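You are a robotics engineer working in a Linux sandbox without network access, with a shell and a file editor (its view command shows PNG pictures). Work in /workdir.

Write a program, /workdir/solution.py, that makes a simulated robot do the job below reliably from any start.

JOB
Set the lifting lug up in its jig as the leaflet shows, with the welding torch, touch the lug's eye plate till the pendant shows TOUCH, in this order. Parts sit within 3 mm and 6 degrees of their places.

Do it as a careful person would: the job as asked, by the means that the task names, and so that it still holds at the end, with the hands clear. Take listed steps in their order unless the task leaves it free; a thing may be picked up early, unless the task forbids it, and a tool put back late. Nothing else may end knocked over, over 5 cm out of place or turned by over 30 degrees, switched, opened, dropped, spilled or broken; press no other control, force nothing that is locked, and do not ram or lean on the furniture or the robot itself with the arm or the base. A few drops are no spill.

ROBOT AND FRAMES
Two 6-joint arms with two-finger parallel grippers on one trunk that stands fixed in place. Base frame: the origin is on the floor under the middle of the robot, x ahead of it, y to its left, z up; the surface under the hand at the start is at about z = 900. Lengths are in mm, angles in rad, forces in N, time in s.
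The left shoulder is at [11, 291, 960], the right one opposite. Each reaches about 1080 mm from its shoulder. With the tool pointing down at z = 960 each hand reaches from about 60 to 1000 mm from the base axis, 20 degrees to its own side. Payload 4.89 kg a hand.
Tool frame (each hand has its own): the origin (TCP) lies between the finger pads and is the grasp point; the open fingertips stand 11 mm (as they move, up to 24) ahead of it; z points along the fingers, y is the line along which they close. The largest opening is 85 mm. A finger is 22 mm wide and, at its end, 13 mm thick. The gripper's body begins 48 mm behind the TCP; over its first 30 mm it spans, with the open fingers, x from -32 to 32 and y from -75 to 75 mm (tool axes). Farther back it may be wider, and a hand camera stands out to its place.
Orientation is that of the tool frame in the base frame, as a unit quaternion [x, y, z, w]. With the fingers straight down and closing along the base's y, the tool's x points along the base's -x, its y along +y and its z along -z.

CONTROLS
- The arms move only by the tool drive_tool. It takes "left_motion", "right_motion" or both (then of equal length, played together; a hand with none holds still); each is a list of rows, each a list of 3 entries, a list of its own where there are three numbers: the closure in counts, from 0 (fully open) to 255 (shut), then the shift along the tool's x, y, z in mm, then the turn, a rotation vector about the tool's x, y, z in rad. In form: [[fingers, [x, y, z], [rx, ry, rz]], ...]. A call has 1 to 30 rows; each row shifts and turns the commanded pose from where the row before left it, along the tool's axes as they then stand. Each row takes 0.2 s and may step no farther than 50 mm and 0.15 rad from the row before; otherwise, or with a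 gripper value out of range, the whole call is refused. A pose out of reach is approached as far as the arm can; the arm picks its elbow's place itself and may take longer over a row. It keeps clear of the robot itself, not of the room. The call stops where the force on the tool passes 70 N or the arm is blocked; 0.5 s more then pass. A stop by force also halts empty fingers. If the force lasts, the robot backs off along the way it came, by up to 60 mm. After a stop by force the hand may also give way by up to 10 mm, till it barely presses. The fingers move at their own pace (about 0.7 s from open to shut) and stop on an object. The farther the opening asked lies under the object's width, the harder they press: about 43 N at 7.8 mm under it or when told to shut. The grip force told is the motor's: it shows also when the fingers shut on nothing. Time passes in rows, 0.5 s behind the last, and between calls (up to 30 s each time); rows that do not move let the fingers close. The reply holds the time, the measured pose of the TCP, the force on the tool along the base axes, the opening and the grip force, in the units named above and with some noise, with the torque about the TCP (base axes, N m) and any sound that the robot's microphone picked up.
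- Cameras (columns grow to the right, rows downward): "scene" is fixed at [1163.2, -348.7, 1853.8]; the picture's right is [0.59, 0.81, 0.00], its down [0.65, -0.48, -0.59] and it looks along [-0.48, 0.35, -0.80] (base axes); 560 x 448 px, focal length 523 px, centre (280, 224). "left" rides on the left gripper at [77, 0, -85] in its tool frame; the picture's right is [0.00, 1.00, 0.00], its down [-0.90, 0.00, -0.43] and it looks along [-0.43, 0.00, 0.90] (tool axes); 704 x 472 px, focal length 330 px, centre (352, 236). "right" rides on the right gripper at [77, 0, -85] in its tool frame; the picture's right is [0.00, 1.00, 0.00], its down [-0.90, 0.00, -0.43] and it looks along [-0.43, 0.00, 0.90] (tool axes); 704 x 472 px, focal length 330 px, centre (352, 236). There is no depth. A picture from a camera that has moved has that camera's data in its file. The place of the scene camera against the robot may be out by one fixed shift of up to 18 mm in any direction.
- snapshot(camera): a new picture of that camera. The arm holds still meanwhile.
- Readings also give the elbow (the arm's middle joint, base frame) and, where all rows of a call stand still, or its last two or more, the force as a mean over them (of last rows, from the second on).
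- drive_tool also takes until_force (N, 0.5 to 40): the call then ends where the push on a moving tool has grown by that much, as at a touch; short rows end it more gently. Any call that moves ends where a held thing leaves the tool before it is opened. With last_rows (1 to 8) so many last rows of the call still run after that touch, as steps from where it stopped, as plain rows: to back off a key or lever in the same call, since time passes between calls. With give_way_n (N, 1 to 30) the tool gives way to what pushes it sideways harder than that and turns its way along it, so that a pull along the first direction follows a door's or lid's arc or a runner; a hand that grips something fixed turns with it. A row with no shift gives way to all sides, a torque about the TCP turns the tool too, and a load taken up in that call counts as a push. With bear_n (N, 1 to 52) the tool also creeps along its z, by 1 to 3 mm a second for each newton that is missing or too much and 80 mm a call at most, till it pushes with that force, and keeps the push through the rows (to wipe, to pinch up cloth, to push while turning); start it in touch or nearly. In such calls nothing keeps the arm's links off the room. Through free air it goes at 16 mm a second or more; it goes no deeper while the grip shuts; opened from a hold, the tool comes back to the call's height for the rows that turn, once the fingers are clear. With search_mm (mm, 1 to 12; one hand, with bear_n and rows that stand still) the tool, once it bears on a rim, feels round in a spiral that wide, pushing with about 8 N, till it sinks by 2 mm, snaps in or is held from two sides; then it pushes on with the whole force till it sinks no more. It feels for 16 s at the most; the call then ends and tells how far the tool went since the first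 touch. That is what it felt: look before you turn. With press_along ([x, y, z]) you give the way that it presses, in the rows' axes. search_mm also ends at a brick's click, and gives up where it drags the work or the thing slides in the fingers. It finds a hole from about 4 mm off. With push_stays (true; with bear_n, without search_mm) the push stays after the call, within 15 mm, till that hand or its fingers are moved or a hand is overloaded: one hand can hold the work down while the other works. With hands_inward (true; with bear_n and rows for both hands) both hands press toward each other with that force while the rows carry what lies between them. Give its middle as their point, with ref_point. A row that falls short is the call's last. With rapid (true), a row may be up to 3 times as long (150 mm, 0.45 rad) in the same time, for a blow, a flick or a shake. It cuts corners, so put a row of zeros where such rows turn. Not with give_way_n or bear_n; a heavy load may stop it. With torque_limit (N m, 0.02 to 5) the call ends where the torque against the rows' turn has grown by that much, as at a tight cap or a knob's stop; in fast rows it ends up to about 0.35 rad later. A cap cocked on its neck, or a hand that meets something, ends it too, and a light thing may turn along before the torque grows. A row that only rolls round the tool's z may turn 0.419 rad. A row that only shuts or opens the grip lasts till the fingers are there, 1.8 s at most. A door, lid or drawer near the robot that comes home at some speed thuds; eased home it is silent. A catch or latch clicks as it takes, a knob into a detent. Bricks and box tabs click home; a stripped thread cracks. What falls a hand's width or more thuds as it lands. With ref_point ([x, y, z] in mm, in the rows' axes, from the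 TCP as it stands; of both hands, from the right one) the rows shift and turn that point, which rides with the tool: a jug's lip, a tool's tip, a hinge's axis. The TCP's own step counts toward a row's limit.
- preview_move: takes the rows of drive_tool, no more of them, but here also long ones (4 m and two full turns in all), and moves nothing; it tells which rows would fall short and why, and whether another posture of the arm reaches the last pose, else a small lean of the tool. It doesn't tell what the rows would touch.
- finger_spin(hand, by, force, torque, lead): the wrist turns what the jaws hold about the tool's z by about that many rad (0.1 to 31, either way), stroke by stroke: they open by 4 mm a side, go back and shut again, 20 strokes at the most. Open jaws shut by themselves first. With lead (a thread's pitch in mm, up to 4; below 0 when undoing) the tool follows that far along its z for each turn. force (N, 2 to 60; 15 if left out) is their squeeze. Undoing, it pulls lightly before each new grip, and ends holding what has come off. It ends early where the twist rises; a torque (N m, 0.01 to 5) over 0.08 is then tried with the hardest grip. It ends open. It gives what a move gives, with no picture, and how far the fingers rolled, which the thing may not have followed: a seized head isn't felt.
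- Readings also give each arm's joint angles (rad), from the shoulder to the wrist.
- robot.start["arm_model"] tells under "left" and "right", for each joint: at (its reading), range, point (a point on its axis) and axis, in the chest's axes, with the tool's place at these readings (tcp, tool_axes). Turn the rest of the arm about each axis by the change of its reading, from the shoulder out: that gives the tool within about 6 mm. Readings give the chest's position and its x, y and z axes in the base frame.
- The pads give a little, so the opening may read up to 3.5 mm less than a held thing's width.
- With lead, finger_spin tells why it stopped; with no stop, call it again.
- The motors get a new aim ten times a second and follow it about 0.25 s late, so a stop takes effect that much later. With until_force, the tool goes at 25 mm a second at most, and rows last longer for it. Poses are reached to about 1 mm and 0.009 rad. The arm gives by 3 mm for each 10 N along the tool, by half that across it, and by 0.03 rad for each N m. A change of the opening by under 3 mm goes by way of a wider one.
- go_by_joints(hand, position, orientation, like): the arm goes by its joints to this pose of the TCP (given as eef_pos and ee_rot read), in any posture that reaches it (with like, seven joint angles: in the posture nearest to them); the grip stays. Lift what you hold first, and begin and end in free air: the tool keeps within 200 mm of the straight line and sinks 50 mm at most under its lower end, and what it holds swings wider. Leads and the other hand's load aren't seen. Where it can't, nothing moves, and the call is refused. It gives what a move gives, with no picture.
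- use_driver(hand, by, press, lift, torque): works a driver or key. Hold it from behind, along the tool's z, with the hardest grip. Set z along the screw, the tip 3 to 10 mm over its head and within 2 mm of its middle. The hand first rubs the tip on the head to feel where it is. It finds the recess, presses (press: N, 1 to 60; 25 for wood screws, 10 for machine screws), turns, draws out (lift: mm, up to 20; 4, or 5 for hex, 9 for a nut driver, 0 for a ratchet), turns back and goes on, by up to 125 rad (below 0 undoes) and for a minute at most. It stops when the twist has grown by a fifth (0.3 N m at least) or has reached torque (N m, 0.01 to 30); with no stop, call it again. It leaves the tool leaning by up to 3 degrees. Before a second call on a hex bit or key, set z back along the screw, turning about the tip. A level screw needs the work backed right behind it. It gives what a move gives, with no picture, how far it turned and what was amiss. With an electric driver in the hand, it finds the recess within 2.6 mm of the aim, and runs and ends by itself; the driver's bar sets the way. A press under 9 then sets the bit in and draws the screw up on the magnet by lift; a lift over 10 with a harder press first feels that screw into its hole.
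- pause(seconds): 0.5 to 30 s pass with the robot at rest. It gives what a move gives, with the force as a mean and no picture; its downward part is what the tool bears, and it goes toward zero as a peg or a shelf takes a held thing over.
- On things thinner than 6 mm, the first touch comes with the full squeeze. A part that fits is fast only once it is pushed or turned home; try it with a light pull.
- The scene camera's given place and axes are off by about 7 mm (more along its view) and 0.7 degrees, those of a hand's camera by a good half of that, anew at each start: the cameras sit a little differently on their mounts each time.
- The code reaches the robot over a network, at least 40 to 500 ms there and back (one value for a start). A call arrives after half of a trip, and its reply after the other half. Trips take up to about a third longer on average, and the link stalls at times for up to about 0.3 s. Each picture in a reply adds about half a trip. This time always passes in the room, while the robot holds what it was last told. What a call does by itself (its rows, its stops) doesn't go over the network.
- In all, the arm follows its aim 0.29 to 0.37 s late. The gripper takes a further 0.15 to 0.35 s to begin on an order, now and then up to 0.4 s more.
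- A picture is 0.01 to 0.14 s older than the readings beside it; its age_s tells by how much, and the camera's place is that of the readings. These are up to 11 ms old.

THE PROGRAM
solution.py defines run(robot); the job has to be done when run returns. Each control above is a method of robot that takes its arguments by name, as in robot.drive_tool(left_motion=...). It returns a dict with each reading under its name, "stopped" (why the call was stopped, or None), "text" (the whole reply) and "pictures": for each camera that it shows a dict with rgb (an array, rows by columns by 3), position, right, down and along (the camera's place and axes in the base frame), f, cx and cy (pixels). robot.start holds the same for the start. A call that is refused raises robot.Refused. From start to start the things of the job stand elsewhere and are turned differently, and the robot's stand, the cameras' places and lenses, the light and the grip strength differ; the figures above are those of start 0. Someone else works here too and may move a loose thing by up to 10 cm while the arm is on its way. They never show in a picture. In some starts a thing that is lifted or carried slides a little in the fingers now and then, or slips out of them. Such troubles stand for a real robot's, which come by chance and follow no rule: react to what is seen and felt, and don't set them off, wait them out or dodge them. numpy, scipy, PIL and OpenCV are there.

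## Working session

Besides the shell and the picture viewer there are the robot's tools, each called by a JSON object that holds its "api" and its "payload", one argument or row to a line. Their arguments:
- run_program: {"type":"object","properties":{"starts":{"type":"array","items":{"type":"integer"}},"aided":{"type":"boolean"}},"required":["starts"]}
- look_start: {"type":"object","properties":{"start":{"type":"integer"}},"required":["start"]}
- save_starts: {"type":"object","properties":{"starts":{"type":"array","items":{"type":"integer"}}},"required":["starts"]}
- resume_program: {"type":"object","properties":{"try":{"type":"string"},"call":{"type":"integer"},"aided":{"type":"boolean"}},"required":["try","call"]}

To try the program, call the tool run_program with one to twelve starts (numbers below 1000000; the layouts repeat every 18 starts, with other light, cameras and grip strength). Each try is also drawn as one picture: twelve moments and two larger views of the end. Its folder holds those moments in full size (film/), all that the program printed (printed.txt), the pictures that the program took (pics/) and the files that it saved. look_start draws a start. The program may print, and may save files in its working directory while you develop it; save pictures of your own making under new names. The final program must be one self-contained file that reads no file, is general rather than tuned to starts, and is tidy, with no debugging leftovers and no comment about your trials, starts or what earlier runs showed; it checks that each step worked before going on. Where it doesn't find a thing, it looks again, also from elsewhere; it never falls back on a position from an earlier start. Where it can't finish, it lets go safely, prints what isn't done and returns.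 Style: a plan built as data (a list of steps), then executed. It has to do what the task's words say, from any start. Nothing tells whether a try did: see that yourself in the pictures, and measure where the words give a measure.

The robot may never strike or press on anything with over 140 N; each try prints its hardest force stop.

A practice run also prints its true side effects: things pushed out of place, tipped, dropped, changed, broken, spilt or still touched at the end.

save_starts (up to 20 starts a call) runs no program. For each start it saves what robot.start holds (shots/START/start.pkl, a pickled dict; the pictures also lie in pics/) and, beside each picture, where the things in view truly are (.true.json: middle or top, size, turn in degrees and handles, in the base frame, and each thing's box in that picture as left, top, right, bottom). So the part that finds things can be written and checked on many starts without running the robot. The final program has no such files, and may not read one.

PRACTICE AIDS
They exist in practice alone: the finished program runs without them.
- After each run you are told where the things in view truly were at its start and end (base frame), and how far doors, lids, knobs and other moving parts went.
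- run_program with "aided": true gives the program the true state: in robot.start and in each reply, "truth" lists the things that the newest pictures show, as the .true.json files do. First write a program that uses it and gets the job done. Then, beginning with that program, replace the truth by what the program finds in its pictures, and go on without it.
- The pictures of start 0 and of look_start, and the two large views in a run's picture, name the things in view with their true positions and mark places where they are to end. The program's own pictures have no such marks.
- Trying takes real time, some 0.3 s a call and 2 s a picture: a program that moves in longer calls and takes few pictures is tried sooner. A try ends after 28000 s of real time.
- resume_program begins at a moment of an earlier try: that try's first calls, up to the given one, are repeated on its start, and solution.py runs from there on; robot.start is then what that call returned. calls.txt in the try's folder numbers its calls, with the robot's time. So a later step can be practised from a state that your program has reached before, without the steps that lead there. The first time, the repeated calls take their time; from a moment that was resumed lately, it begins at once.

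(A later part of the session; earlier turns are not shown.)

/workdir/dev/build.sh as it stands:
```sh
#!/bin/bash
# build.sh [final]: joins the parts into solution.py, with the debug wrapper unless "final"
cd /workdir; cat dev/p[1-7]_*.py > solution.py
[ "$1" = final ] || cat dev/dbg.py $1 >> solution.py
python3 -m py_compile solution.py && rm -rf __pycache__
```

View /tmp/o.png

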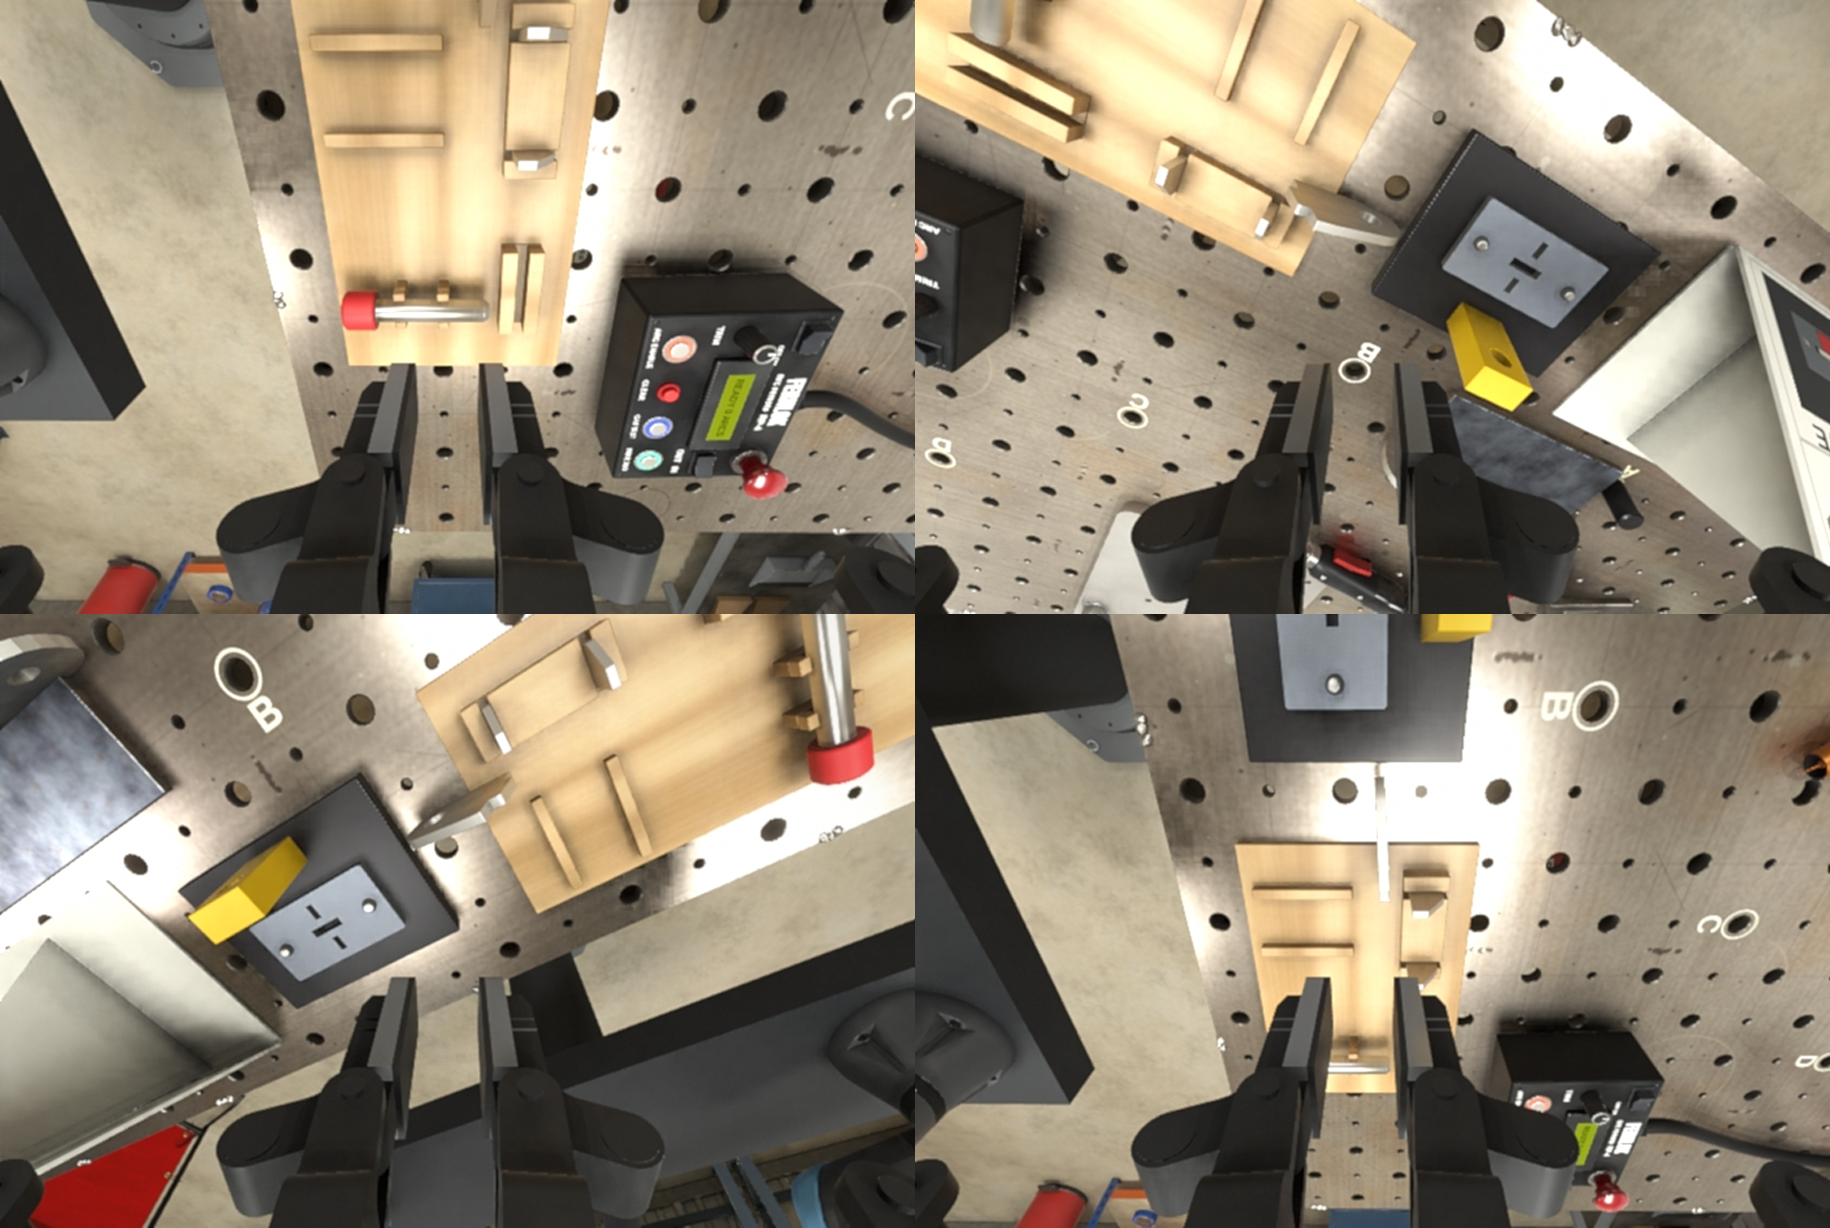

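```bash
cd /workdir; dev/build.sh; tail -3 solution.py
```

```text
    try: _run(robot)
    except Exception: LOG(traceback.format_exc()); builtins.print(traceback.format_exc()[-600:])
    builtins.print('calls', _C.get('n'), 'pics', _C.get('pic'), 'real', round(time.time() - t), 'cpu', round(time.process_time()))
```

{"api": "run_program", "payload": {
  "starts": [200,201,202,203,204,205,206,207,208,209,210,211]
}}

```text
start 200: the program ran to its end; ended at 11 s after 5 calls; force stops 0; side effects: none; picture: runs/031_start200/film.png
truly, at the start (base frame, mm): lug jig middle [585.0, 15.0, 946.0], turned -90.0 degrees; slotted pad middle [514.0, -153.0, 920.0], turned 179.0 degrees; eye plate middle [633.0, -305.0, 949.0], turned -90.0 degrees; gusset middle [633.0, -152.0, 929.0], turned 0.0 degrees; gusset middle [633.0, -212.0, 929.0], turned 0.0 degrees; locating pin middle [561.0, -314.0, 930.0], turned -90.0 degrees; welding torch middle [954.0, 88.0, 917.0], turned 118.0 degrees; leaflet middle [585.0, 355.0, 1033.0], turned -90.0 degrees; parts board middle [585.0, -250.0, 915.0], turned -90.0 degrees; clear button middle [733.0, -359.0, 963.0], slid to -0.0 (shut 0.0, open 2.0); arc enable button middle [732.0, -324.0, 961.0], slid to -0.0 (shut 0.0, open 2.0); gas test button middle [735.0, -394.0, 961.0], slid to -0.0 (shut 0.0, open 2.0); wire jog button middle [736.0, -429.0, 961.0], slid to -0.0 (shut 0.0, open 2.0); steel base plate middle [740.0, 153.0, 905.0], turned -90.0 degrees; short stop pin middle [729.0, 270.0, 910.0], turned -90.0 degrees; voltage trim knob middle [772.0, -314.0, 971.0], turned to -0.0 degrees (shut -90.0, open 90.0)
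truly, at the end (base frame, mm): lug jig middle [585.0, 15.0, 946.0], turned -90.0 degrees; slotted pad middle [514.0, -153.0, 920.0], turned 179.0 degrees; eye plate middle [633.0, -305.0, 949.0], turned -90.0 degrees; gusset middle [633.0, -152.0, 929.0], turned 0.0 degrees; gusset middle [633.0, -212.0, 929.0], turned 0.0 degrees; locating pin middle [561.0, -314.0, 930.0], turned -90.0 degrees; welding torch middle [954.0, 88.0, 917.0], turned 118.0 degrees; parts board middle [585.0, -250.0, 915.0], turned -90.0 degrees; voltage trim knob middle [772.0, -314.0, 971.0], turned to -0.0 degrees (shut -90.0, open 90.0)
truly, parts that move: clear button slides from 0 (shut) to 2 (open) mm: -0 at the start, -0 to -0 on the way, -0 at the end; arc enable button slides from 0 (shut) to 2 (open) mm: -0 at the start, -0 to -0 on the way, -0 at the end; gas test button slides from 0 (shut) to 2 (open) mm: -0 at the start, -0 to -0 on the way, -0 at the end; wire jog button slides from 0 (shut) to 2 (open) mm: -0 at the start, -0 to -0 on the way, -0 at the end; voltage trim knob turns from -90 (shut) to 90 (open) degrees: -0 at the start, -0 to -0 on the way, -0 at the end; jog direction switch turns from -12 (shut) to 12 (open) degrees: -12 at the start, -12 to -12 on the way, -12 at the end; emergency stop button slides from 0 (shut) to 5 (open) mm: 0 at the start, 0 to 0 on the way, 0 at the end
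724, in run
    step.action(cell, *step.arguments)
    ~~~~~~~~~~~^^^^^^^^^^^^^^^^^^^^^^^
  File "solution.py", line 1826, in f
    st.action(c, *a)
    ~~~~~~~~~^^^^^^^
  File "solution.py", line 1131, in survey
    views.append(cell.overview(*outlook))
                 ~~~~~~~~~~~~~^^^^^^^^^^
  File "solution.py", line 980, in overview
    return self.right.look()
           ~~~~~~~~~~~~~~~^^
  File "solution.py", line 1764, in _lookw
    new = [x for x in g if x not in _C.setdefault('g', [])]; _C['g'] += new
                                                             ~~^^^^^
KeyError: 'g'

calls 5 pics 1 real 9 cpu 3

start 201: the program ran to its end; ended at 9 s after 5 calls; force stops 0; side effects: none; picture: runs/031_start201/film.png
truly, at the start (base frame, mm): lug jig middle [535.0, 115.0, 946.0], turned -90.0 degrees; slotted pad middle [456.0, -146.0, 912.0], turned -179.0 degrees; eye plate middle [583.0, -205.0, 949.0], turned -90.0 degrees; gusset middle [583.0, -52.0, 929.0], turned 0.0 degrees; gusset middle [583.0, -112.0, 929.0], turned 0.0 degrees; locating pin middle [511.0, -215.0, 930.0], turned -90.0 degrees; welding torch middle [904.0, 188.0, 917.0], turned 118.0 degrees; leaflet middle [535.0, 455.0, 1033.0], turned -90.0 degrees; upright steel tab middle [732.0, 245.0, 929.0], turned -90.0 degrees; steel base plate middle [691.0, 253.0, 905.0], turned -90.0 degrees; short stop pin middle [679.0, 370.0, 910.0], turned -90.0 degrees; red welding magnet middle [780.0, 282.0, 943.0], turned 0.0 degrees; parts board middle [535.0, -150.0, 915.0], turned -90.0 degrees; torch nozzle middle [837.0, 46.0, 917.0], turned 118.0 degrees; arc enable button middle [682.0, -224.0, 961.0], slid to -0.0 (shut 0.0, open 2.0)
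truly, at the end (base frame, mm): lug jig middle [535.0, 115.0, 946.0], turned -90.0 degrees; slotted pad middle [456.0, -146.0, 912.0], turned -179.0 degrees; eye plate middle [583.0, -205.0, 949.0], turned -90.0 degrees; gusset middle [583.0, -52.0, 929.0], turned 0.0 degrees; gusset middle [583.0, -112.0, 929.0], turned 0.0 degrees; locating pin middle [511.0, -215.0, 930.0], turned -90.0 degrees; welding torch middle [904.0, 188.0, 917.0], turned 118.0 degrees; arc enable button middle [682.0, -224.0, 961.0], slid to -0.0 (shut 0.0, open 2.0); voltage trim knob middle [722.0, -214.0, 971.0], turned to -0.0 degrees (shut -90.0, open 90.0); clear button middle [683.0, -259.0, 963.0], slid to -0.0 (shut 0.0, open 2.0); parts board middle [535.0, -150.0, 915.0], turned -90.0 degrees; pendant power switch middle [762.0, -214.0, 964.0], turned to 12.0 degrees (shut -12.0, open 12.0); wire jog button middle [686.0, -329.0, 961.0], slid to -0.0 (shut 0.0, open 2.0); control pendant middle [731.0, -275.0, 933.0], turned -88.0 degrees; jog direction switch middle [727.0, -331.0, 964.0], turned to -12.0 degrees (shut -12.0, open 12.0); emergency stop button middle [762.0, -329.0, 979.0], slid to 0.0 (shut 0.0, open 5.0)
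truly, parts that move: arc enable button slides from 0 (shut) to 2 (open) mm: -0 at the start, -0 to -0 on the way, -0 at the end; voltage trim knob turns from -90 (shut) to 90 (open) degrees: -0 at the start, -0 to -0 on the way, -0 at the end; clear button slides from 0 (shut) to 2 (open) mm: -0 at the start, -0 to -0 on the way, -0 at the end; pendant power switch turns from -12 (shut) to 12 (open) degrees: 12 at the start, 12 to 12 on the way, 12 at the end; jog direction switch turns from -12 (shut) to 12 (open) degrees: -12 at the start, -12 to -12 on the way, -12 at the end; emergency stop button slides from 0 (shut) to 5 (open) mm: 0 at the start, 0 to 0 on the way, 0 at the end; wire jog button slides from 0 (shut) to 2 (open) mm: -0 at the start, -0 to -0 on the way, -0 at the end
724, in run
    step.action(cell, *step.arguments)
    ~~~~~~~~~~~^^^^^^^^^^^^^^^^^^^^^^^
  File "solution.py", line 1826, in f
    st.action(c, *a)
    ~~~~~~~~~^^^^^^^
  File "solution.py", line 1131, in survey
    views.append(cell.overview(*outlook))
                 ~~~~~~~~~~~~~^^^^^^^^^^
  File "solution.py", line 980, in overview
    return self.right.look()
           ~~~~~~~~~~~~~~~^^
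  File "solution.py", line 1764, in _lookw
    new = [x for x in g if x not in _C.setdefault('g', [])]; _C['g'] += new
                                                             ~~^^^^^
KeyError: 'g'

calls 5 pics 1 real 8 cpu 3

start 202: the program ran to its end; ended at 9 s after 5 calls; force stops 0; side effects: none; picture: runs/031_start202/film.png
truly, at the start (base frame, mm): lug jig middle [485.0, 65.0, 946.0], turned -90.0 degrees; slotted pad middle [439.0, -164.0, 920.0], turned 48.0 degrees; eye plate middle [550.0, -262.0, 949.0], turned -86.0 degrees; gusset middle [540.0, -109.0, 929.0], turned 4.0 degrees; gusset middle [544.0, -169.0, 929.0], turned 4.0 degrees; locating pin middle [479.0, -276.0, 930.0], turned -86.0 degrees; welding torch middle [854.0, 138.0, 917.0], turned 118.0 degrees; leaflet middle [485.0, 405.0, 1033.0], turned -90.0 degrees; parts board middle [499.0, -210.0, 915.0], turned -86.0 degrees; arc enable button middle [632.0, -274.0, 961.0], slid to -0.0 (shut 0.0, open 2.0); clear button middle [633.0, -309.0, 963.0], slid to -0.0 (shut 0.0, open 2.0); voltage trim knob middle [672.0, -264.0, 971.0], turned to -0.0 degrees (shut -90.0, open 90.0); steel base plate middle [640.0, 203.0, 905.0], turned -90.0 degrees; upright steel tab middle [682.0, 195.0, 929.0], turned -90.0 degrees; gas test button middle [635.0, -344.0, 961.0], slid to -0.0 (shut 0.0, open 2.0); short stop pin middle [629.0, 320.0, 910.0], turned -90.0 degrees
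truly, at the end (base frame, mm): lug jig middle [485.0, 65.0, 946.0], turned -90.0 degrees; slotted pad middle [439.0, -164.0, 920.0], turned 48.0 degrees; eye plate middle [550.0, -262.0, 949.0], turned -86.0 degrees; gusset middle [540.0, -109.0, 929.0], turned 4.0 degrees; gusset middle [544.0, -169.0, 929.0], turned 4.0 degrees; locating pin middle [479.0, -276.0, 930.0], turned -86.0 degrees; welding torch middle [854.0, 138.0, 917.0], turned 118.0 degrees; voltage trim knob middle [672.0, -264.0, 971.0], turned to -0.0 degrees (shut -90.0, open 90.0); arc enable button middle [632.0, -274.0, 961.0], slid to -0.0 (shut 0.0, open 2.0); clear button middle [633.0, -309.0, 963.0], slid to -0.0 (shut 0.0, open 2.0); pendant power switch middle [712.0, -264.0, 964.0], turned to 12.0 degrees (shut -12.0, open 12.0); parts board middle [499.0, -210.0, 915.0], turned -86.0 degrees; gas test button middle [635.0, -344.0, 961.0], slid to -0.0 (shut 0.0, open 2.0); leaflet middle [485.0, 405.0, 1033.0], turned -90.0 degrees; wire jog button middle [636.0, -379.0, 961.0], slid to -0.0 (shut 0.0, open 2.0); control pendant middle [681.0, -325.0, 933.0], turned -88.0 degrees
truly, parts that move: arc enable button slides from 0 (shut) to 2 (open) mm: -0 at the start, -0 to -0 on the way, -0 at the end; clear button slides from 0 (shut) to 2 (open) mm: -0 at the start, -0 to -0 on the way, -0 at the end; voltage trim knob turns from -90 (shut) to 90 (open) degrees: -0 at the start, -0 to -0 on the way, -0 at the end; gas test button slides from 0 (shut) to 2 (open) mm: -0 at the start, -0 to -0 on the way, -0 at the end; wire jog button slides from 0 (shut) to 2 (open) mm: -0 at the start, -0 to -0 on the way, -0 at the end; pendant power switch turns from -12 (shut) to 12 (open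) degrees: 12 at the start, 12 to 12 on the way, 12 at the end; jog direction switch turns from -12 (shut) to 12 (open) degrees: -12 at the start, -12 to -12 on the way, -12 at the end
724, in run
    step.action(cell, *step.arguments)
    ~~~~~~~~~~~^^^^^^^^^^^^^^^^^^^^^^^
  File "solution.py", line 1826, in f
    st.action(c, *a)
    ~~~~~~~~~^^^^^^^
  File "solution.py", line 1131, in survey
    views.append(cell.overview(*outlook))
                 ~~~~~~~~~~~~~^^^^^^^^^^
  File "solution.py", line 980, in overview
    return self.right.look()
           ~~~~~~~~~~~~~~~^^
  File "solution.py", line 1764, in _lookw
    new = [x for x in g if x not in _C.setdefault('g', [])]; _C['g'] += new
                                                             ~~^^^^^
KeyError: 'g'

calls 5 pics 1 real 9 cpu 3

start 203: the program ran to its end; ended at 10 s after 5 calls; force stops 0; side effects: none; picture: runs/031_start203/film.png
truly, at the start (base frame, mm): lug jig middle [585.0, 65.0, 946.0], turned -90.0 degrees; slotted pad middle [523.0, -143.0, 920.0], turned 137.0 degrees; eye plate middle [633.0, -255.0, 949.0], turned -90.0 degrees; gusset middle [633.0, -102.0, 929.0], turned 0.0 degrees; gusset middle [633.0, -162.0, 929.0], turned 0.0 degrees; locating pin middle [561.0, -265.0, 930.0], turned -90.0 degrees; welding torch middle [954.0, 138.0, 917.0], turned 118.0 degrees; parts board middle [585.0, -200.0, 915.0], turned -90.0 degrees; arc enable button middle [732.0, -274.0, 961.0], slid to -0.0 (shut 0.0, open 2.0); clear button middle [733.0, -309.0, 963.0], slid to -0.0 (shut 0.0, open 2.0); voltage trim knob middle [772.0, -264.0, 971.0], turned to -0.0 degrees (shut -90.0, open 90.0); gas test button middle [735.0, -344.0, 961.0], slid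 to -0.0 (shut 0.0, open 2.0); wire jog button middle [736.0, -379.0, 961.0], slid to -0.0 (shut 0.0, open 2.0); pendant power switch middle [812.0, -264.0, 964.0], turned to 12.0 degrees (shut -12.0, open 12.0); control pendant middle [781.0, -325.0, 933.0], turned -88.0 degrees; leaflet middle [585.0, 405.0, 1033.0], turned -90.0 degrees
truly, at the end (base frame, mm): lug jig middle [585.0, 65.0, 946.0], turned -90.0 degrees; slotted pad middle [523.0, -143.0, 920.0], turned 137.0 degrees; eye plate middle [633.0, -255.0, 949.0], turned -90.0 degrees; gusset middle [633.0, -102.0, 929.0], turned 0.0 degrees; gusset middle [633.0, -162.0, 929.0], turned 0.0 degrees; locating pin middle [561.0, -265.0, 930.0], turned -90.0 degrees; welding torch middle [954.0, 138.0, 917.0], turned 118.0 degrees; parts board middle [585.0, -200.0, 915.0], turned -90.0 degrees; arc enable button middle [732.0, -274.0, 961.0], slid to -0.0 (shut 0.0, open 2.0); voltage trim knob middle [772.0, -264.0, 971.0], turned to -0.0 degrees (shut -90.0, open 90.0); clear button middle [733.0, -309.0, 963.0], slid to -0.0 (shut 0.0, open 2.0); gas test button middle [735.0, -344.0, 961.0], slid to -0.0 (shut 0.0, open 2.0); pendant power switch middle [812.0, -264.0, 964.0], turned to 12.0 degrees (shut -12.0, open 12.0)
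truly, parts that move: arc enable button slides from 0 (shut) to 2 (open) mm: -0 at the start, -0 to -0 on the way, -0 at the end; clear button slides from 0 (shut) to 2 (open) mm: -0 at the start, -0 to -0 on the way, -0 at the end; voltage trim knob turns from -90 (shut) to 90 (open) degrees: -0 at the start, -0 to -0 on the way, -0 at the end; gas test button slides from 0 (shut) to 2 (open) mm: -0 at the start, -0 to -0 on the way, -0 at the end; wire jog button slides from 0 (shut) to 2 (open) mm: -0 at the start, -0 to -0 on the way, -0 at the end; pendant power switch turns from -12 (shut) to 12 (open) degrees: 12 at the start, 12 to 12 on the way, 12 at the end; jog direction switch turns from -12 (shut) to 12 (open) degrees: -12 at the start, -12 to -12 on the way, -12 at the end
724, in run
    step.action(cell, *step.arguments)
    ~~~~~~~~~~~^^^^^^^^^^^^^^^^^^^^^^^
  File "solution.py", line 1826, in f
    st.action(c, *a)
    ~~~~~~~~~^^^^^^^
  File "solution.py", line 1131, in survey
    views.append(cell.overview(*outlook))
                 ~~~~~~~~~~~~~^^^^^^^^^^
  File "solution.py", line 980, in overview
    return self.right.look()
           ~~~~~~~~~~~~~~~^^
  File "solution.py", line 1764, in _lookw
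    new = [x for x in g if x not in _C.setdefault('g', [])]; _C['g'] += new
                                                             ~~^^^^^
KeyError: 'g'

calls 5 pics 1 real 8 cpu 3

start 204: the program ran to its end; ended at 10 s after 5 calls; force stops 0; side effects: none; picture: runs/031_start204/film.png
truly, at the start (base frame, mm): lug jig middle [545.0, 154.0, 946.0], turned 117.0 degrees; slotted pad middle [472.0, -17.0, 920.0], turned 93.0 degrees; eye plate middle [583.0, -155.0, 949.0], turned -90.0 degrees; gusset middle [583.0, -2.0, 929.0], turned 0.0 degrees; gusset middle [583.0, -62.0, 929.0], turned 0.0 degrees; locating pin middle [511.0, -164.0, 930.0], turned -90.0 degrees; welding torch middle [904.0, 238.0, 917.0], turned 118.0 degrees; parts board middle [535.0, -100.0, 915.0], turned -90.0 degrees; leaflet middle [535.0, 505.0, 1033.0], turned -90.0 degrees; arc enable button middle [682.0, -174.0, 961.0], slid to -0.0 (shut 0.0, open 2.0); steel base plate middle [690.0, 303.0, 905.0], turned -90.0 degrees; upright steel tab middle [732.0, 295.0, 929.0], turned -90.0 degrees; clear button middle [683.0, -209.0, 963.0], slid to -0.0 (shut 0.0, open 2.0); short stop pin middle [679.0, 420.0, 910.0], turned -90.0 degrees; gas test button middle [685.0, -244.0, 961.0], slid to -0.0 (shut 0.0, open 2.0); voltage trim knob middle [722.0, -164.0, 971.0], turned to -0.0 degrees (shut -90.0, open 90.0)
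truly, at the end (base frame, mm): lug jig middle [545.0, 154.0, 946.0], turned 117.0 degrees; slotted pad middle [472.0, -17.0, 920.0], turned 93.0 degrees; eye plate middle [583.0, -155.0, 949.0], turned -90.0 degrees; gusset middle [583.0, -2.0, 929.0], turned 0.0 degrees; gusset middle [583.0, -62.0, 929.0], turned 0.0 degrees; locating pin middle [511.0, -164.0, 930.0], turned -90.0 degrees; welding torch middle [904.0, 238.0, 917.0], turned 118.0 degrees; arc enable button middle [682.0, -174.0, 961.0], slid to -0.0 (shut 0.0, open 2.0); voltage trim knob middle [722.0, -164.0, 971.0], turned to -0.0 degrees (shut -90.0, open 90.0); clear button middle [683.0, -209.0, 963.0], slid to -0.0 (shut 0.0, open 2.0); gas test button middle [685.0, -244.0, 961.0], slid to -0.0 (shut 0.0, open 2.0); parts board middle [535.0, -100.0, 915.0], turned -90.0 degrees; pendant power switch middle [762.0, -164.0, 964.0], turned to 12.0 degrees (shut -12.0, open 12.0); wire jog button middle [686.0, -279.0, 961.0], slid to -0.0 (shut 0.0, open 2.0); jog direction switch middle [727.0, -280.0, 964.0], turned to -12.0 degrees (shut -12.0, open 12.0); emergency stop button middle [762.0, -279.0, 979.0], slid to 0.0 (shut 0.0, open 5.0)
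truly, parts that move: arc enable button slides from 0 (shut) to 2 (open) mm: -0 at the start, -0 to -0 on the way, -0 at the end; clear button slides from 0 (shut) to 2 (open) mm: -0 at the start, -0 to -0 on the way, -0 at the end; gas test button slides from 0 (shut) to 2 (open) mm: -0 at the start, -0 to -0 on the way, -0 at the end; voltage trim knob turns from -90 (shut) to 90 (open) degrees: -0 at the start, -0 to -0 on the way, -0 at the end; pendant power switch turns from -12 (shut) to 12 (open) degrees: 12 at the start, 12 to 12 on the way, 12 at the end; jog direction switch turns from -12 (shut) to 12 (open) degrees: -12 at the start, -12 to -12 on the way, -12 at the end; emergency stop button slides from 0 (shut) to 5 (open) mm: 0 at the start, 0 to 0 on the way, 0 at the end; wire jog button slides from 0 (shut) to 2 (open) mm: -0 at the start, -0 to -0 on the way, -0 at the end
724, in run
    step.action(cell, *step.arguments)
    ~~~~~~~~~~~^^^^^^^^^^^^^^^^^^^^^^^
  File "solution.py", line 1826, in f
    st.action(c, *a)
    ~~~~~~~~~^^^^^^^
  File "solution.py", line 1131, in survey
    views.append(cell.overview(*outlook))
                 ~~~~~~~~~~~~~^^^^^^^^^^
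  File "solution.py", line 980, in overview
    return self.right.look()
           ~~~~~~~~~~~~~~~^^
  File "solution.py", line 1764, in _lookw
    new = [x for x in g if x not in _C.setdefault('g', [])]; _C['g'] += new
                                                             ~~^^^^^
KeyError: 'g'

calls 5 pics 1 real 8 cpu 3

start 205: the program ran to its end; ended at 11 s after 5 calls; force stops 0; side effects: none; picture: runs/031_start205/film.png
truly, at the start (base frame, mm): lug jig middle [467.0, 39.0, 946.0], turned 165.0 degrees; slotted pad middle [410.0, -163.0, 920.0], turned -43.0 degrees; eye plate middle [533.0, -305.0, 949.0], turned -90.0 degrees; gusset middle [533.0, -152.0, 929.0], turned 0.0 degrees; gusset middle [533.0, -212.0, 929.0], turned 0.0 degrees; locating pin middle [461.0, -315.0, 930.0], turned -90.0 degrees; welding torch middle [854.0, 88.0, 917.0], turned 118.0 degrees; parts board middle [485.0, -250.0, 915.0], turned -90.0 degrees; leaflet middle [485.0, 355.0, 1033.0], turned -90.0 degrees; arc enable button middle [632.0, -324.0, 961.0], slid to -0.0 (shut 0.0, open 2.0); clear button middle [633.0, -359.0, 963.0], slid to -0.0 (shut 0.0, open 2.0); voltage trim knob middle [672.0, -314.0, 971.0], turned to -0.0 degrees (shut -90.0, open 90.0); gas test button middle [635.0, -394.0, 961.0], slid to -0.0 (shut 0.0, open 2.0); wire jog button middle [636.0, -429.0, 961.0], slid to -0.0 (shut 0.0, open 2.0); pendant power switch middle [712.0, -314.0, 964.0], turned to 12.0 degrees (shut -12.0, open 12.0)
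truly, at the end (base frame, mm): lug jig middle [467.0, 39.0, 946.0], turned 165.0 degrees; slotted pad middle [410.0, -163.0, 920.0], turned -43.0 degrees; eye plate middle [533.0, -305.0, 949.0], turned -90.0 degrees; gusset middle [533.0, -152.0, 929.0], turned 0.0 degrees; gusset middle [533.0, -212.0, 929.0], turned 0.0 degrees; locating pin middle [461.0, -315.0, 930.0], turned -90.0 degrees; welding torch middle [854.0, 88.0, 917.0], turned 118.0 degrees; voltage trim knob middle [672.0, -314.0, 971.0], turned to -0.0 degrees (shut -90.0, open 90.0); arc enable button middle [632.0, -324.0, 961.0], slid to -0.0 (shut 0.0, open 2.0); parts board middle [485.0, -250.0, 915.0], turned -90.0 degrees; pendant power switch middle [712.0, -314.0, 964.0], turned to 12.0 degrees (shut -12.0, open 12.0); clear button middle [633.0, -359.0, 963.0], slid to -0.0 (shut 0.0, open 2.0); gas test button middle [635.0, -394.0, 961.0], slid to -0.0 (shut 0.0, open 2.0); torch nozzle middle [787.0, -54.0, 917.0], turned 118.0 degrees; leaflet middle [485.0, 355.0, 1033.0], turned -90.0 degrees
truly, parts that move: arc enable button slides from 0 (shut) to 2 (open) mm: -0 at the start, -0 to -0 on the way, -0 at the end; clear button slides from 0 (shut) to 2 (open) mm: -0 at the start, -0 to -0 on the way, -0 at the end; voltage trim knob turns from -90 (shut) to 90 (open) degrees: -0 at the start, -0 to -0 on the way, -0 at the end; gas test button slides from 0 (shut) to 2 (open) mm: -0 at the start, -0 to -0 on the way, -0 at the end; wire jog button slides from 0 (shut) to 2 (open) mm: -0 at the start, -0 to -0 on the way, -0 at the end; pendant power switch turns from -12 (shut) to 12 (open) degrees: 12 at the start, 12 to 12 on the way, 12 at the end
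724, in run
    step.action(cell, *step.arguments)
    ~~~~~~~~~~~^^^^^^^^^^^^^^^^^^^^^^^
  File "solution.py", line 1826, in f
    st.action(c, *a)
    ~~~~~~~~~^^^^^^^
  File "solution.py", line 1131, in survey
    views.append(cell.overview(*outlook))
                 ~~~~~~~~~~~~~^^^^^^^^^^
  File "solution.py", line 980, in overview
    return self.right.look()
           ~~~~~~~~~~~~~~~^^
  File "solution.py", line 1764, in _lookw
    new = [x for x in g if x not in _C.setdefault('g', [])]; _C['g'] += new
                                                             ~~^^^^^
KeyError: 'g'

calls 5 pics 1 real 9 cpu 3

start 206: the program ran to its end; ended at 10 s after 5 calls; force stops 0; side effects: none; picture: runs/031_start206/film.png
truly, at the start (base frame, mm): lug jig middle [535.0, 115.0, 946.0], turned -90.0 degrees; slotted pad middle [513.0, -47.0, 920.0], turned -92.0 degrees; eye plate middle [597.0, -174.0, 949.0], turned -92.0 degrees; gusset middle [601.0, -21.0, 929.0], turned -2.0 degrees; gusset middle [600.0, -81.0, 929.0], turned -2.0 degrees; locating pin middle [525.0, -182.0, 930.0], turned -92.0 degrees; welding torch middle [904.0, 188.0, 917.0], turned 118.0 degrees; parts board middle [551.0, -118.0, 915.0], turned -92.0 degrees; arc enable button middle [682.0, -224.0, 961.0], slid to -0.0 (shut 0.0, open 2.0); leaflet middle [535.0, 455.0, 1033.0], turned -90.0 degrees; clear button middle [683.0, -259.0, 963.0], slid to -0.0 (shut 0.0, open 2.0); gas test button middle [685.0, -294.0, 961.0], slid to -0.0 (shut 0.0, open 2.0); voltage trim knob middle [722.0, -214.0, 971.0], turned to -0.0 degrees (shut -90.0, open 90.0); wire jog button middle [686.0, -329.0, 961.0], slid to -0.0 (shut 0.0, open 2.0); jog direction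 switch middle [727.0, -330.0, 964.0], turned to -12.0 degrees (shut -12.0, open 12.0); pendant power switch middle [762.0, -214.0, 964.0], turned to 12.0 degrees (shut -12.0, open 12.0)
truly, at the end (base frame, mm): lug jig middle [535.0, 115.0, 946.0], turned -90.0 degrees; slotted pad middle [513.0, -47.0, 920.0], turned -92.0 degrees; eye plate middle [597.0, -174.0, 949.0], turned -92.0 degrees; gusset middle [601.0, -21.0, 929.0], turned -2.0 degrees; gusset middle [600.0, -81.0, 929.0], turned -2.0 degrees; locating pin middle [525.0, -182.0, 930.0], turned -92.0 degrees; welding torch middle [904.0, 188.0, 917.0], turned 118.0 degrees; arc enable button middle [682.0, -224.0, 961.0], slid to -0.0 (shut 0.0, open 2.0); voltage trim knob middle [722.0, -214.0, 971.0], turned to -0.0 degrees (shut -90.0, open 90.0); clear button middle [683.0, -259.0, 963.0], slid to -0.0 (shut 0.0, open 2.0); parts board middle [551.0, -118.0, 915.0], turned -92.0 degrees; gas test button middle [685.0, -294.0, 961.0], slid to -0.0 (shut 0.0, open 2.0); pendant power switch middle [762.0, -214.0, 964.0], turned to 12.0 degrees (shut -12.0, open 12.0); wire jog button middle [686.0, -329.0, 961.0], slid to -0.0 (shut 0.0, open 2.0); control pendant middle [731.0, -275.0, 933.0], turned -88.0 degrees; jog direction switch middle [727.0, -330.0, 964.0], turned to -12.0 degrees (shut -12.0, open 12.0)
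truly, parts that move: arc enable button slides from 0 (shut) to 2 (open) mm: -0 at the start, -0 to -0 on the way, -0 at the end; clear button slides from 0 (shut) to 2 (open) mm: -0 at the start, -0 to -0 on the way, -0 at the end; gas test button slides from 0 (shut) to 2 (open) mm: -0 at the start, -0 to -0 on the way, -0 at the end; voltage trim knob turns from -90 (shut) to 90 (open) degrees: -0 at the start, -0 to -0 on the way, -0 at the end; wire jog button slides from 0 (shut) to 2 (open) mm: -0 at the start, -0 to -0 on the way, -0 at the end; jog direction switch turns from -12 (shut) to 12 (open) degrees: -12 at the start, -12 to -12 on the way, -12 at the end; pendant power switch turns from -12 (shut) to 12 (open) degrees: 12 at the start, 12 to 12 on the way, 12 at the end
724, in run
    step.action(cell, *step.arguments)
    ~~~~~~~~~~~^^^^^^^^^^^^^^^^^^^^^^^
  File "solution.py", line 1826, in f
    st.action(c, *a)
    ~~~~~~~~~^^^^^^^
  File "solution.py", line 1131, in survey
    views.append(cell.overview(*outlook))
                 ~~~~~~~~~~~~~^^^^^^^^^^
  File "solution.py", line 980, in overview
    return self.right.look()
           ~~~~~~~~~~~~~~~^^
  File "solution.py", line 1764, in _lookw
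    new = [x for x in g if x not in _C.setdefault('g', [])]; _C['g'] += new
                                                             ~~^^^^^
KeyError: 'g'

calls 5 pics 1 real 9 cpu 3

start 207: the program ran to its end; ended at 11 s after 5 calls; force stops 0; side effects: none; picture: runs/031_start207/film.png
truly, at the start (base frame, mm): lug jig middle [525.0, 140.0, 946.0], turned 14.0 degrees; slotted pad middle [473.0, -64.0, 920.0], turned -108.0 degrees; eye plate middle [583.0, -205.0, 949.0], turned -90.0 degrees; gusset middle [583.0, -52.0, 929.0], turned 0.0 degrees; gusset middle [583.0, -112.0, 929.0], turned 0.0 degrees; locating pin middle [511.0, -215.0, 930.0], turned -90.0 degrees; welding torch middle [904.0, 188.0, 917.0], turned 118.0 degrees; leaflet middle [535.0, 455.0, 1033.0], turned -90.0 degrees; short stop pin middle [679.0, 370.0, 910.0], turned -90.0 degrees; steel base plate middle [691.0, 253.0, 905.0], turned -90.0 degrees; upright steel tab middle [732.0, 245.0, 929.0], turned -90.0 degrees; red welding magnet middle [780.0, 282.0, 943.0], turned 0.0 degrees; parts board middle [535.0, -150.0, 915.0], turned -90.0 degrees; welding pliers middle [890.0, 530.0, 1007.0], turned -13.0 degrees
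truly, at the end (base frame, mm): lug jig middle [525.0, 140.0, 946.0], turned 14.0 degrees; slotted pad middle [473.0, -64.0, 920.0], turned -108.0 degrees; eye plate middle [583.0, -205.0, 949.0], turned -90.0 degrees; gusset middle [583.0, -52.0, 929.0], turned 0.0 degrees; gusset middle [583.0, -112.0, 929.0], turned 0.0 degrees; locating pin middle [511.0, -215.0, 930.0], turned -90.0 degrees; welding torch middle [904.0, 188.0, 917.0], turned 118.0 degrees; arc enable button middle [682.0, -224.0, 961.0], slid to -0.0 (shut 0.0, open 2.0); voltage trim knob middle [722.0, -214.0, 971.0], turned to -0.0 degrees (shut -90.0, open 90.0); clear button middle [683.0, -259.0, 963.0], slid to -0.0 (shut 0.0, open 2.0); parts board middle [535.0, -150.0, 915.0], turned -90.0 degrees; gas test button middle [685.0, -294.0, 961.0], slid to -0.0 (shut 0.0, open 2.0); pendant power switch middle [762.0, -214.0, 964.0], turned to 12.0 degrees (shut -12.0, open 12.0); wire jog button middle [686.0, -329.0, 961.0], slid to -0.0 (shut 0.0, open 2.0); control pendant middle [731.0, -275.0, 933.0], turned -88.0 degrees; jog direction switch middle [727.0, -331.0, 964.0], turned to -12.0 degrees (shut -12.0, open 12.0)
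truly, parts that move: arc enable button slides from 0 (shut) to 2 (open) mm: -0 at the start, -0 to -0 on the way, -0 at the end; voltage trim knob turns from -90 (shut) to 90 (open) degrees: -0 at the start, -0 to -0 on the way, -0 at the end; clear button slides from 0 (shut) to 2 (open) mm: -0 at the start, -0 to -0 on the way, -0 at the end; gas test button slides from 0 (shut) to 2 (open) mm: -0 at the start, -0 to -0 on the way, -0 at the end; pendant power switch turns from -12 (shut) to 12 (open) degrees: 12 at the start, 12 to 12 on the way, 12 at the end; wire jog button slides from 0 (shut) to 2 (open) mm: -0 at the start, -0 to -0 on the way, -0 at the end; jog direction switch turns from -12 (shut) to 12 (open) degrees: -12 at the start, -12 to -12 on the way, -12 at the end
724, in run
    step.action(cell, *step.arguments)
    ~~~~~~~~~~~^^^^^^^^^^^^^^^^^^^^^^^
  File "solution.py", line 1826, in f
    st.action(c, *a)
    ~~~~~~~~~^^^^^^^
  File "solution.py", line 1131, in survey
    views.append(cell.overview(*outlook))
                 ~~~~~~~~~~~~~^^^^^^^^^^
  File "solution.py", line 980, in overview
    return self.right.look()
           ~~~~~~~~~~~~~~~^^
  File "solution.py", line 1764, in _lookw
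    new = [x for x in g if x not in _C.setdefault('g', [])]; _C['g'] += new
                                                             ~~^^^^^
KeyError: 'g'

calls 5 pics 1 real 8 cpu 3

start 208: the program ran to its end; ended at 11 s after 5 calls; force stops 0; side effects: none; picture: runs/031_start208/film.png
truly, at the start (base frame, mm): lug jig middle [408.0, -3.0, 946.0], turned -41.0 degrees; slotted pad middle [390.0, -208.0, 920.0], turned 100.0 degrees; eye plate middle [483.0, -305.0, 949.0], turned -90.0 degrees; gusset middle [483.0, -152.0, 929.0], turned 0.0 degrees; gusset middle [483.0, -212.0, 929.0], turned 0.0 degrees; locating pin middle [411.0, -314.0, 930.0], turned -90.0 degrees; welding torch middle [804.0, 88.0, 917.0], turned 118.0 degrees; arc enable button middle [582.0, -324.0, 961.0], slid to -0.0 (shut 0.0, open 2.0); clear button middle [583.0, -359.0, 963.0], slid to -0.0 (shut 0.0, open 2.0); voltage trim knob middle [622.0, -314.0, 971.0], turned to -0.0 degrees (shut -90.0, open 90.0); gas test button middle [585.0, -394.0, 961.0], slid to -0.0 (shut 0.0, open 2.0); wire jog button middle [586.0, -429.0, 961.0], slid to -0.0 (shut 0.0, open 2.0); parts board middle [435.0, -250.0, 915.0], turned -90.0 degrees; pendant power switch middle [662.0, -314.0, 964.0], turned to 12.0 degrees (shut -12.0, open 12.0); jog direction switch middle [627.0, -430.0, 964.0], turned to -12.0 degrees (shut -12.0, open 12.0); control pendant middle [631.0, -375.0, 933.0], turned -88.0 degrees
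truly, at the end (base frame, mm): lug jig middle [408.0, -3.0, 946.0], turned -41.0 degrees; slotted pad middle [390.0, -208.0, 920.0], turned 100.0 degrees; eye plate middle [483.0, -305.0, 949.0], turned -90.0 degrees; gusset middle [483.0, -152.0, 929.0], turned 0.0 degrees; gusset middle [483.0, -212.0, 929.0], turned 0.0 degrees; locating pin middle [411.0, -314.0, 930.0], turned -90.0 degrees; welding torch middle [804.0, 88.0, 917.0], turned 118.0 degrees; voltage trim knob middle [622.0, -314.0, 971.0], turned to -0.0 degrees (shut -90.0, open 90.0); arc enable button middle [582.0, -324.0, 961.0], slid to -0.0 (shut 0.0, open 2.0); pendant power switch middle [662.0, -314.0, 964.0], turned to 12.0 degrees (shut -12.0, open 12.0); clear button middle [583.0, -359.0, 963.0], slid to -0.0 (shut 0.0, open 2.0); torch nozzle middle [737.0, -53.0, 917.0], turned 118.0 degrees; parts board middle [435.0, -250.0, 915.0], turned -90.0 degrees; gas test button middle [585.0, -394.0, 961.0], slid to -0.0 (shut 0.0, open 2.0); leaflet middle [435.0, 355.0, 1033.0], turned -90.0 degrees; control pendant middle [631.0, -375.0, 933.0], turned -88.0 degrees
truly, parts that move: arc enable button slides from 0 (shut) to 2 (open) mm: -0 at the start, -0 to -0 on the way, -0 at the end; clear button slides from 0 (shut) to 2 (open) mm: -0 at the start, -0 to -0 on the way, -0 at the end; voltage trim knob turns from -90 (shut) to 90 (open) degrees: -0 at the start, -0 to -0 on the way, -0 at the end; gas test button slides from 0 (shut) to 2 (open) mm: -0 at the start, -0 to -0 on the way, -0 at the end; wire jog button slides from 0 (shut) to 2 (open) mm: -0 at the start, -0 to -0 on the way, -0 at the end; pendant power switch turns from -12 (shut) to 12 (open) degrees: 12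 at the start, 12 to 12 on the way, 12 at the end; jog direction switch turns from -12 (shut) to 12 (open) degrees: -12 at the start, -12 to -12 on the way, -12 at the end; emergency stop button slides from 0 (shut) to 5 (open) mm: 0 at the start, 0 to 0 on the way, 0 at the end
724, in run
    step.action(cell, *step.arguments)
    ~~~~~~~~~~~^^^^^^^^^^^^^^^^^^^^^^^
  File "solution.py", line 1826, in f
    st.action(c, *a)
    ~~~~~~~~~^^^^^^^
  File "solution.py", line 1131, in survey
    views.append(cell.overview(*outlook))
                 ~~~~~~~~~~~~~^^^^^^^^^^
  File "solution.py", line 980, in overview
    return self.right.look()
           ~~~~~~~~~~~~~~~^^
  File "solution.py", line 1764, in _lookw
    new = [x for x in g if x not in _C.setdefault('g', [])]; _C['g'] += new
                                                             ~~^^^^^
KeyError: 'g'

calls 5 pics 1 real 9 cpu 3

start 209: the program ran to its end; ended at 10 s after 5 calls; force stops 0; side effects: none; picture: runs/031_start209/film.png
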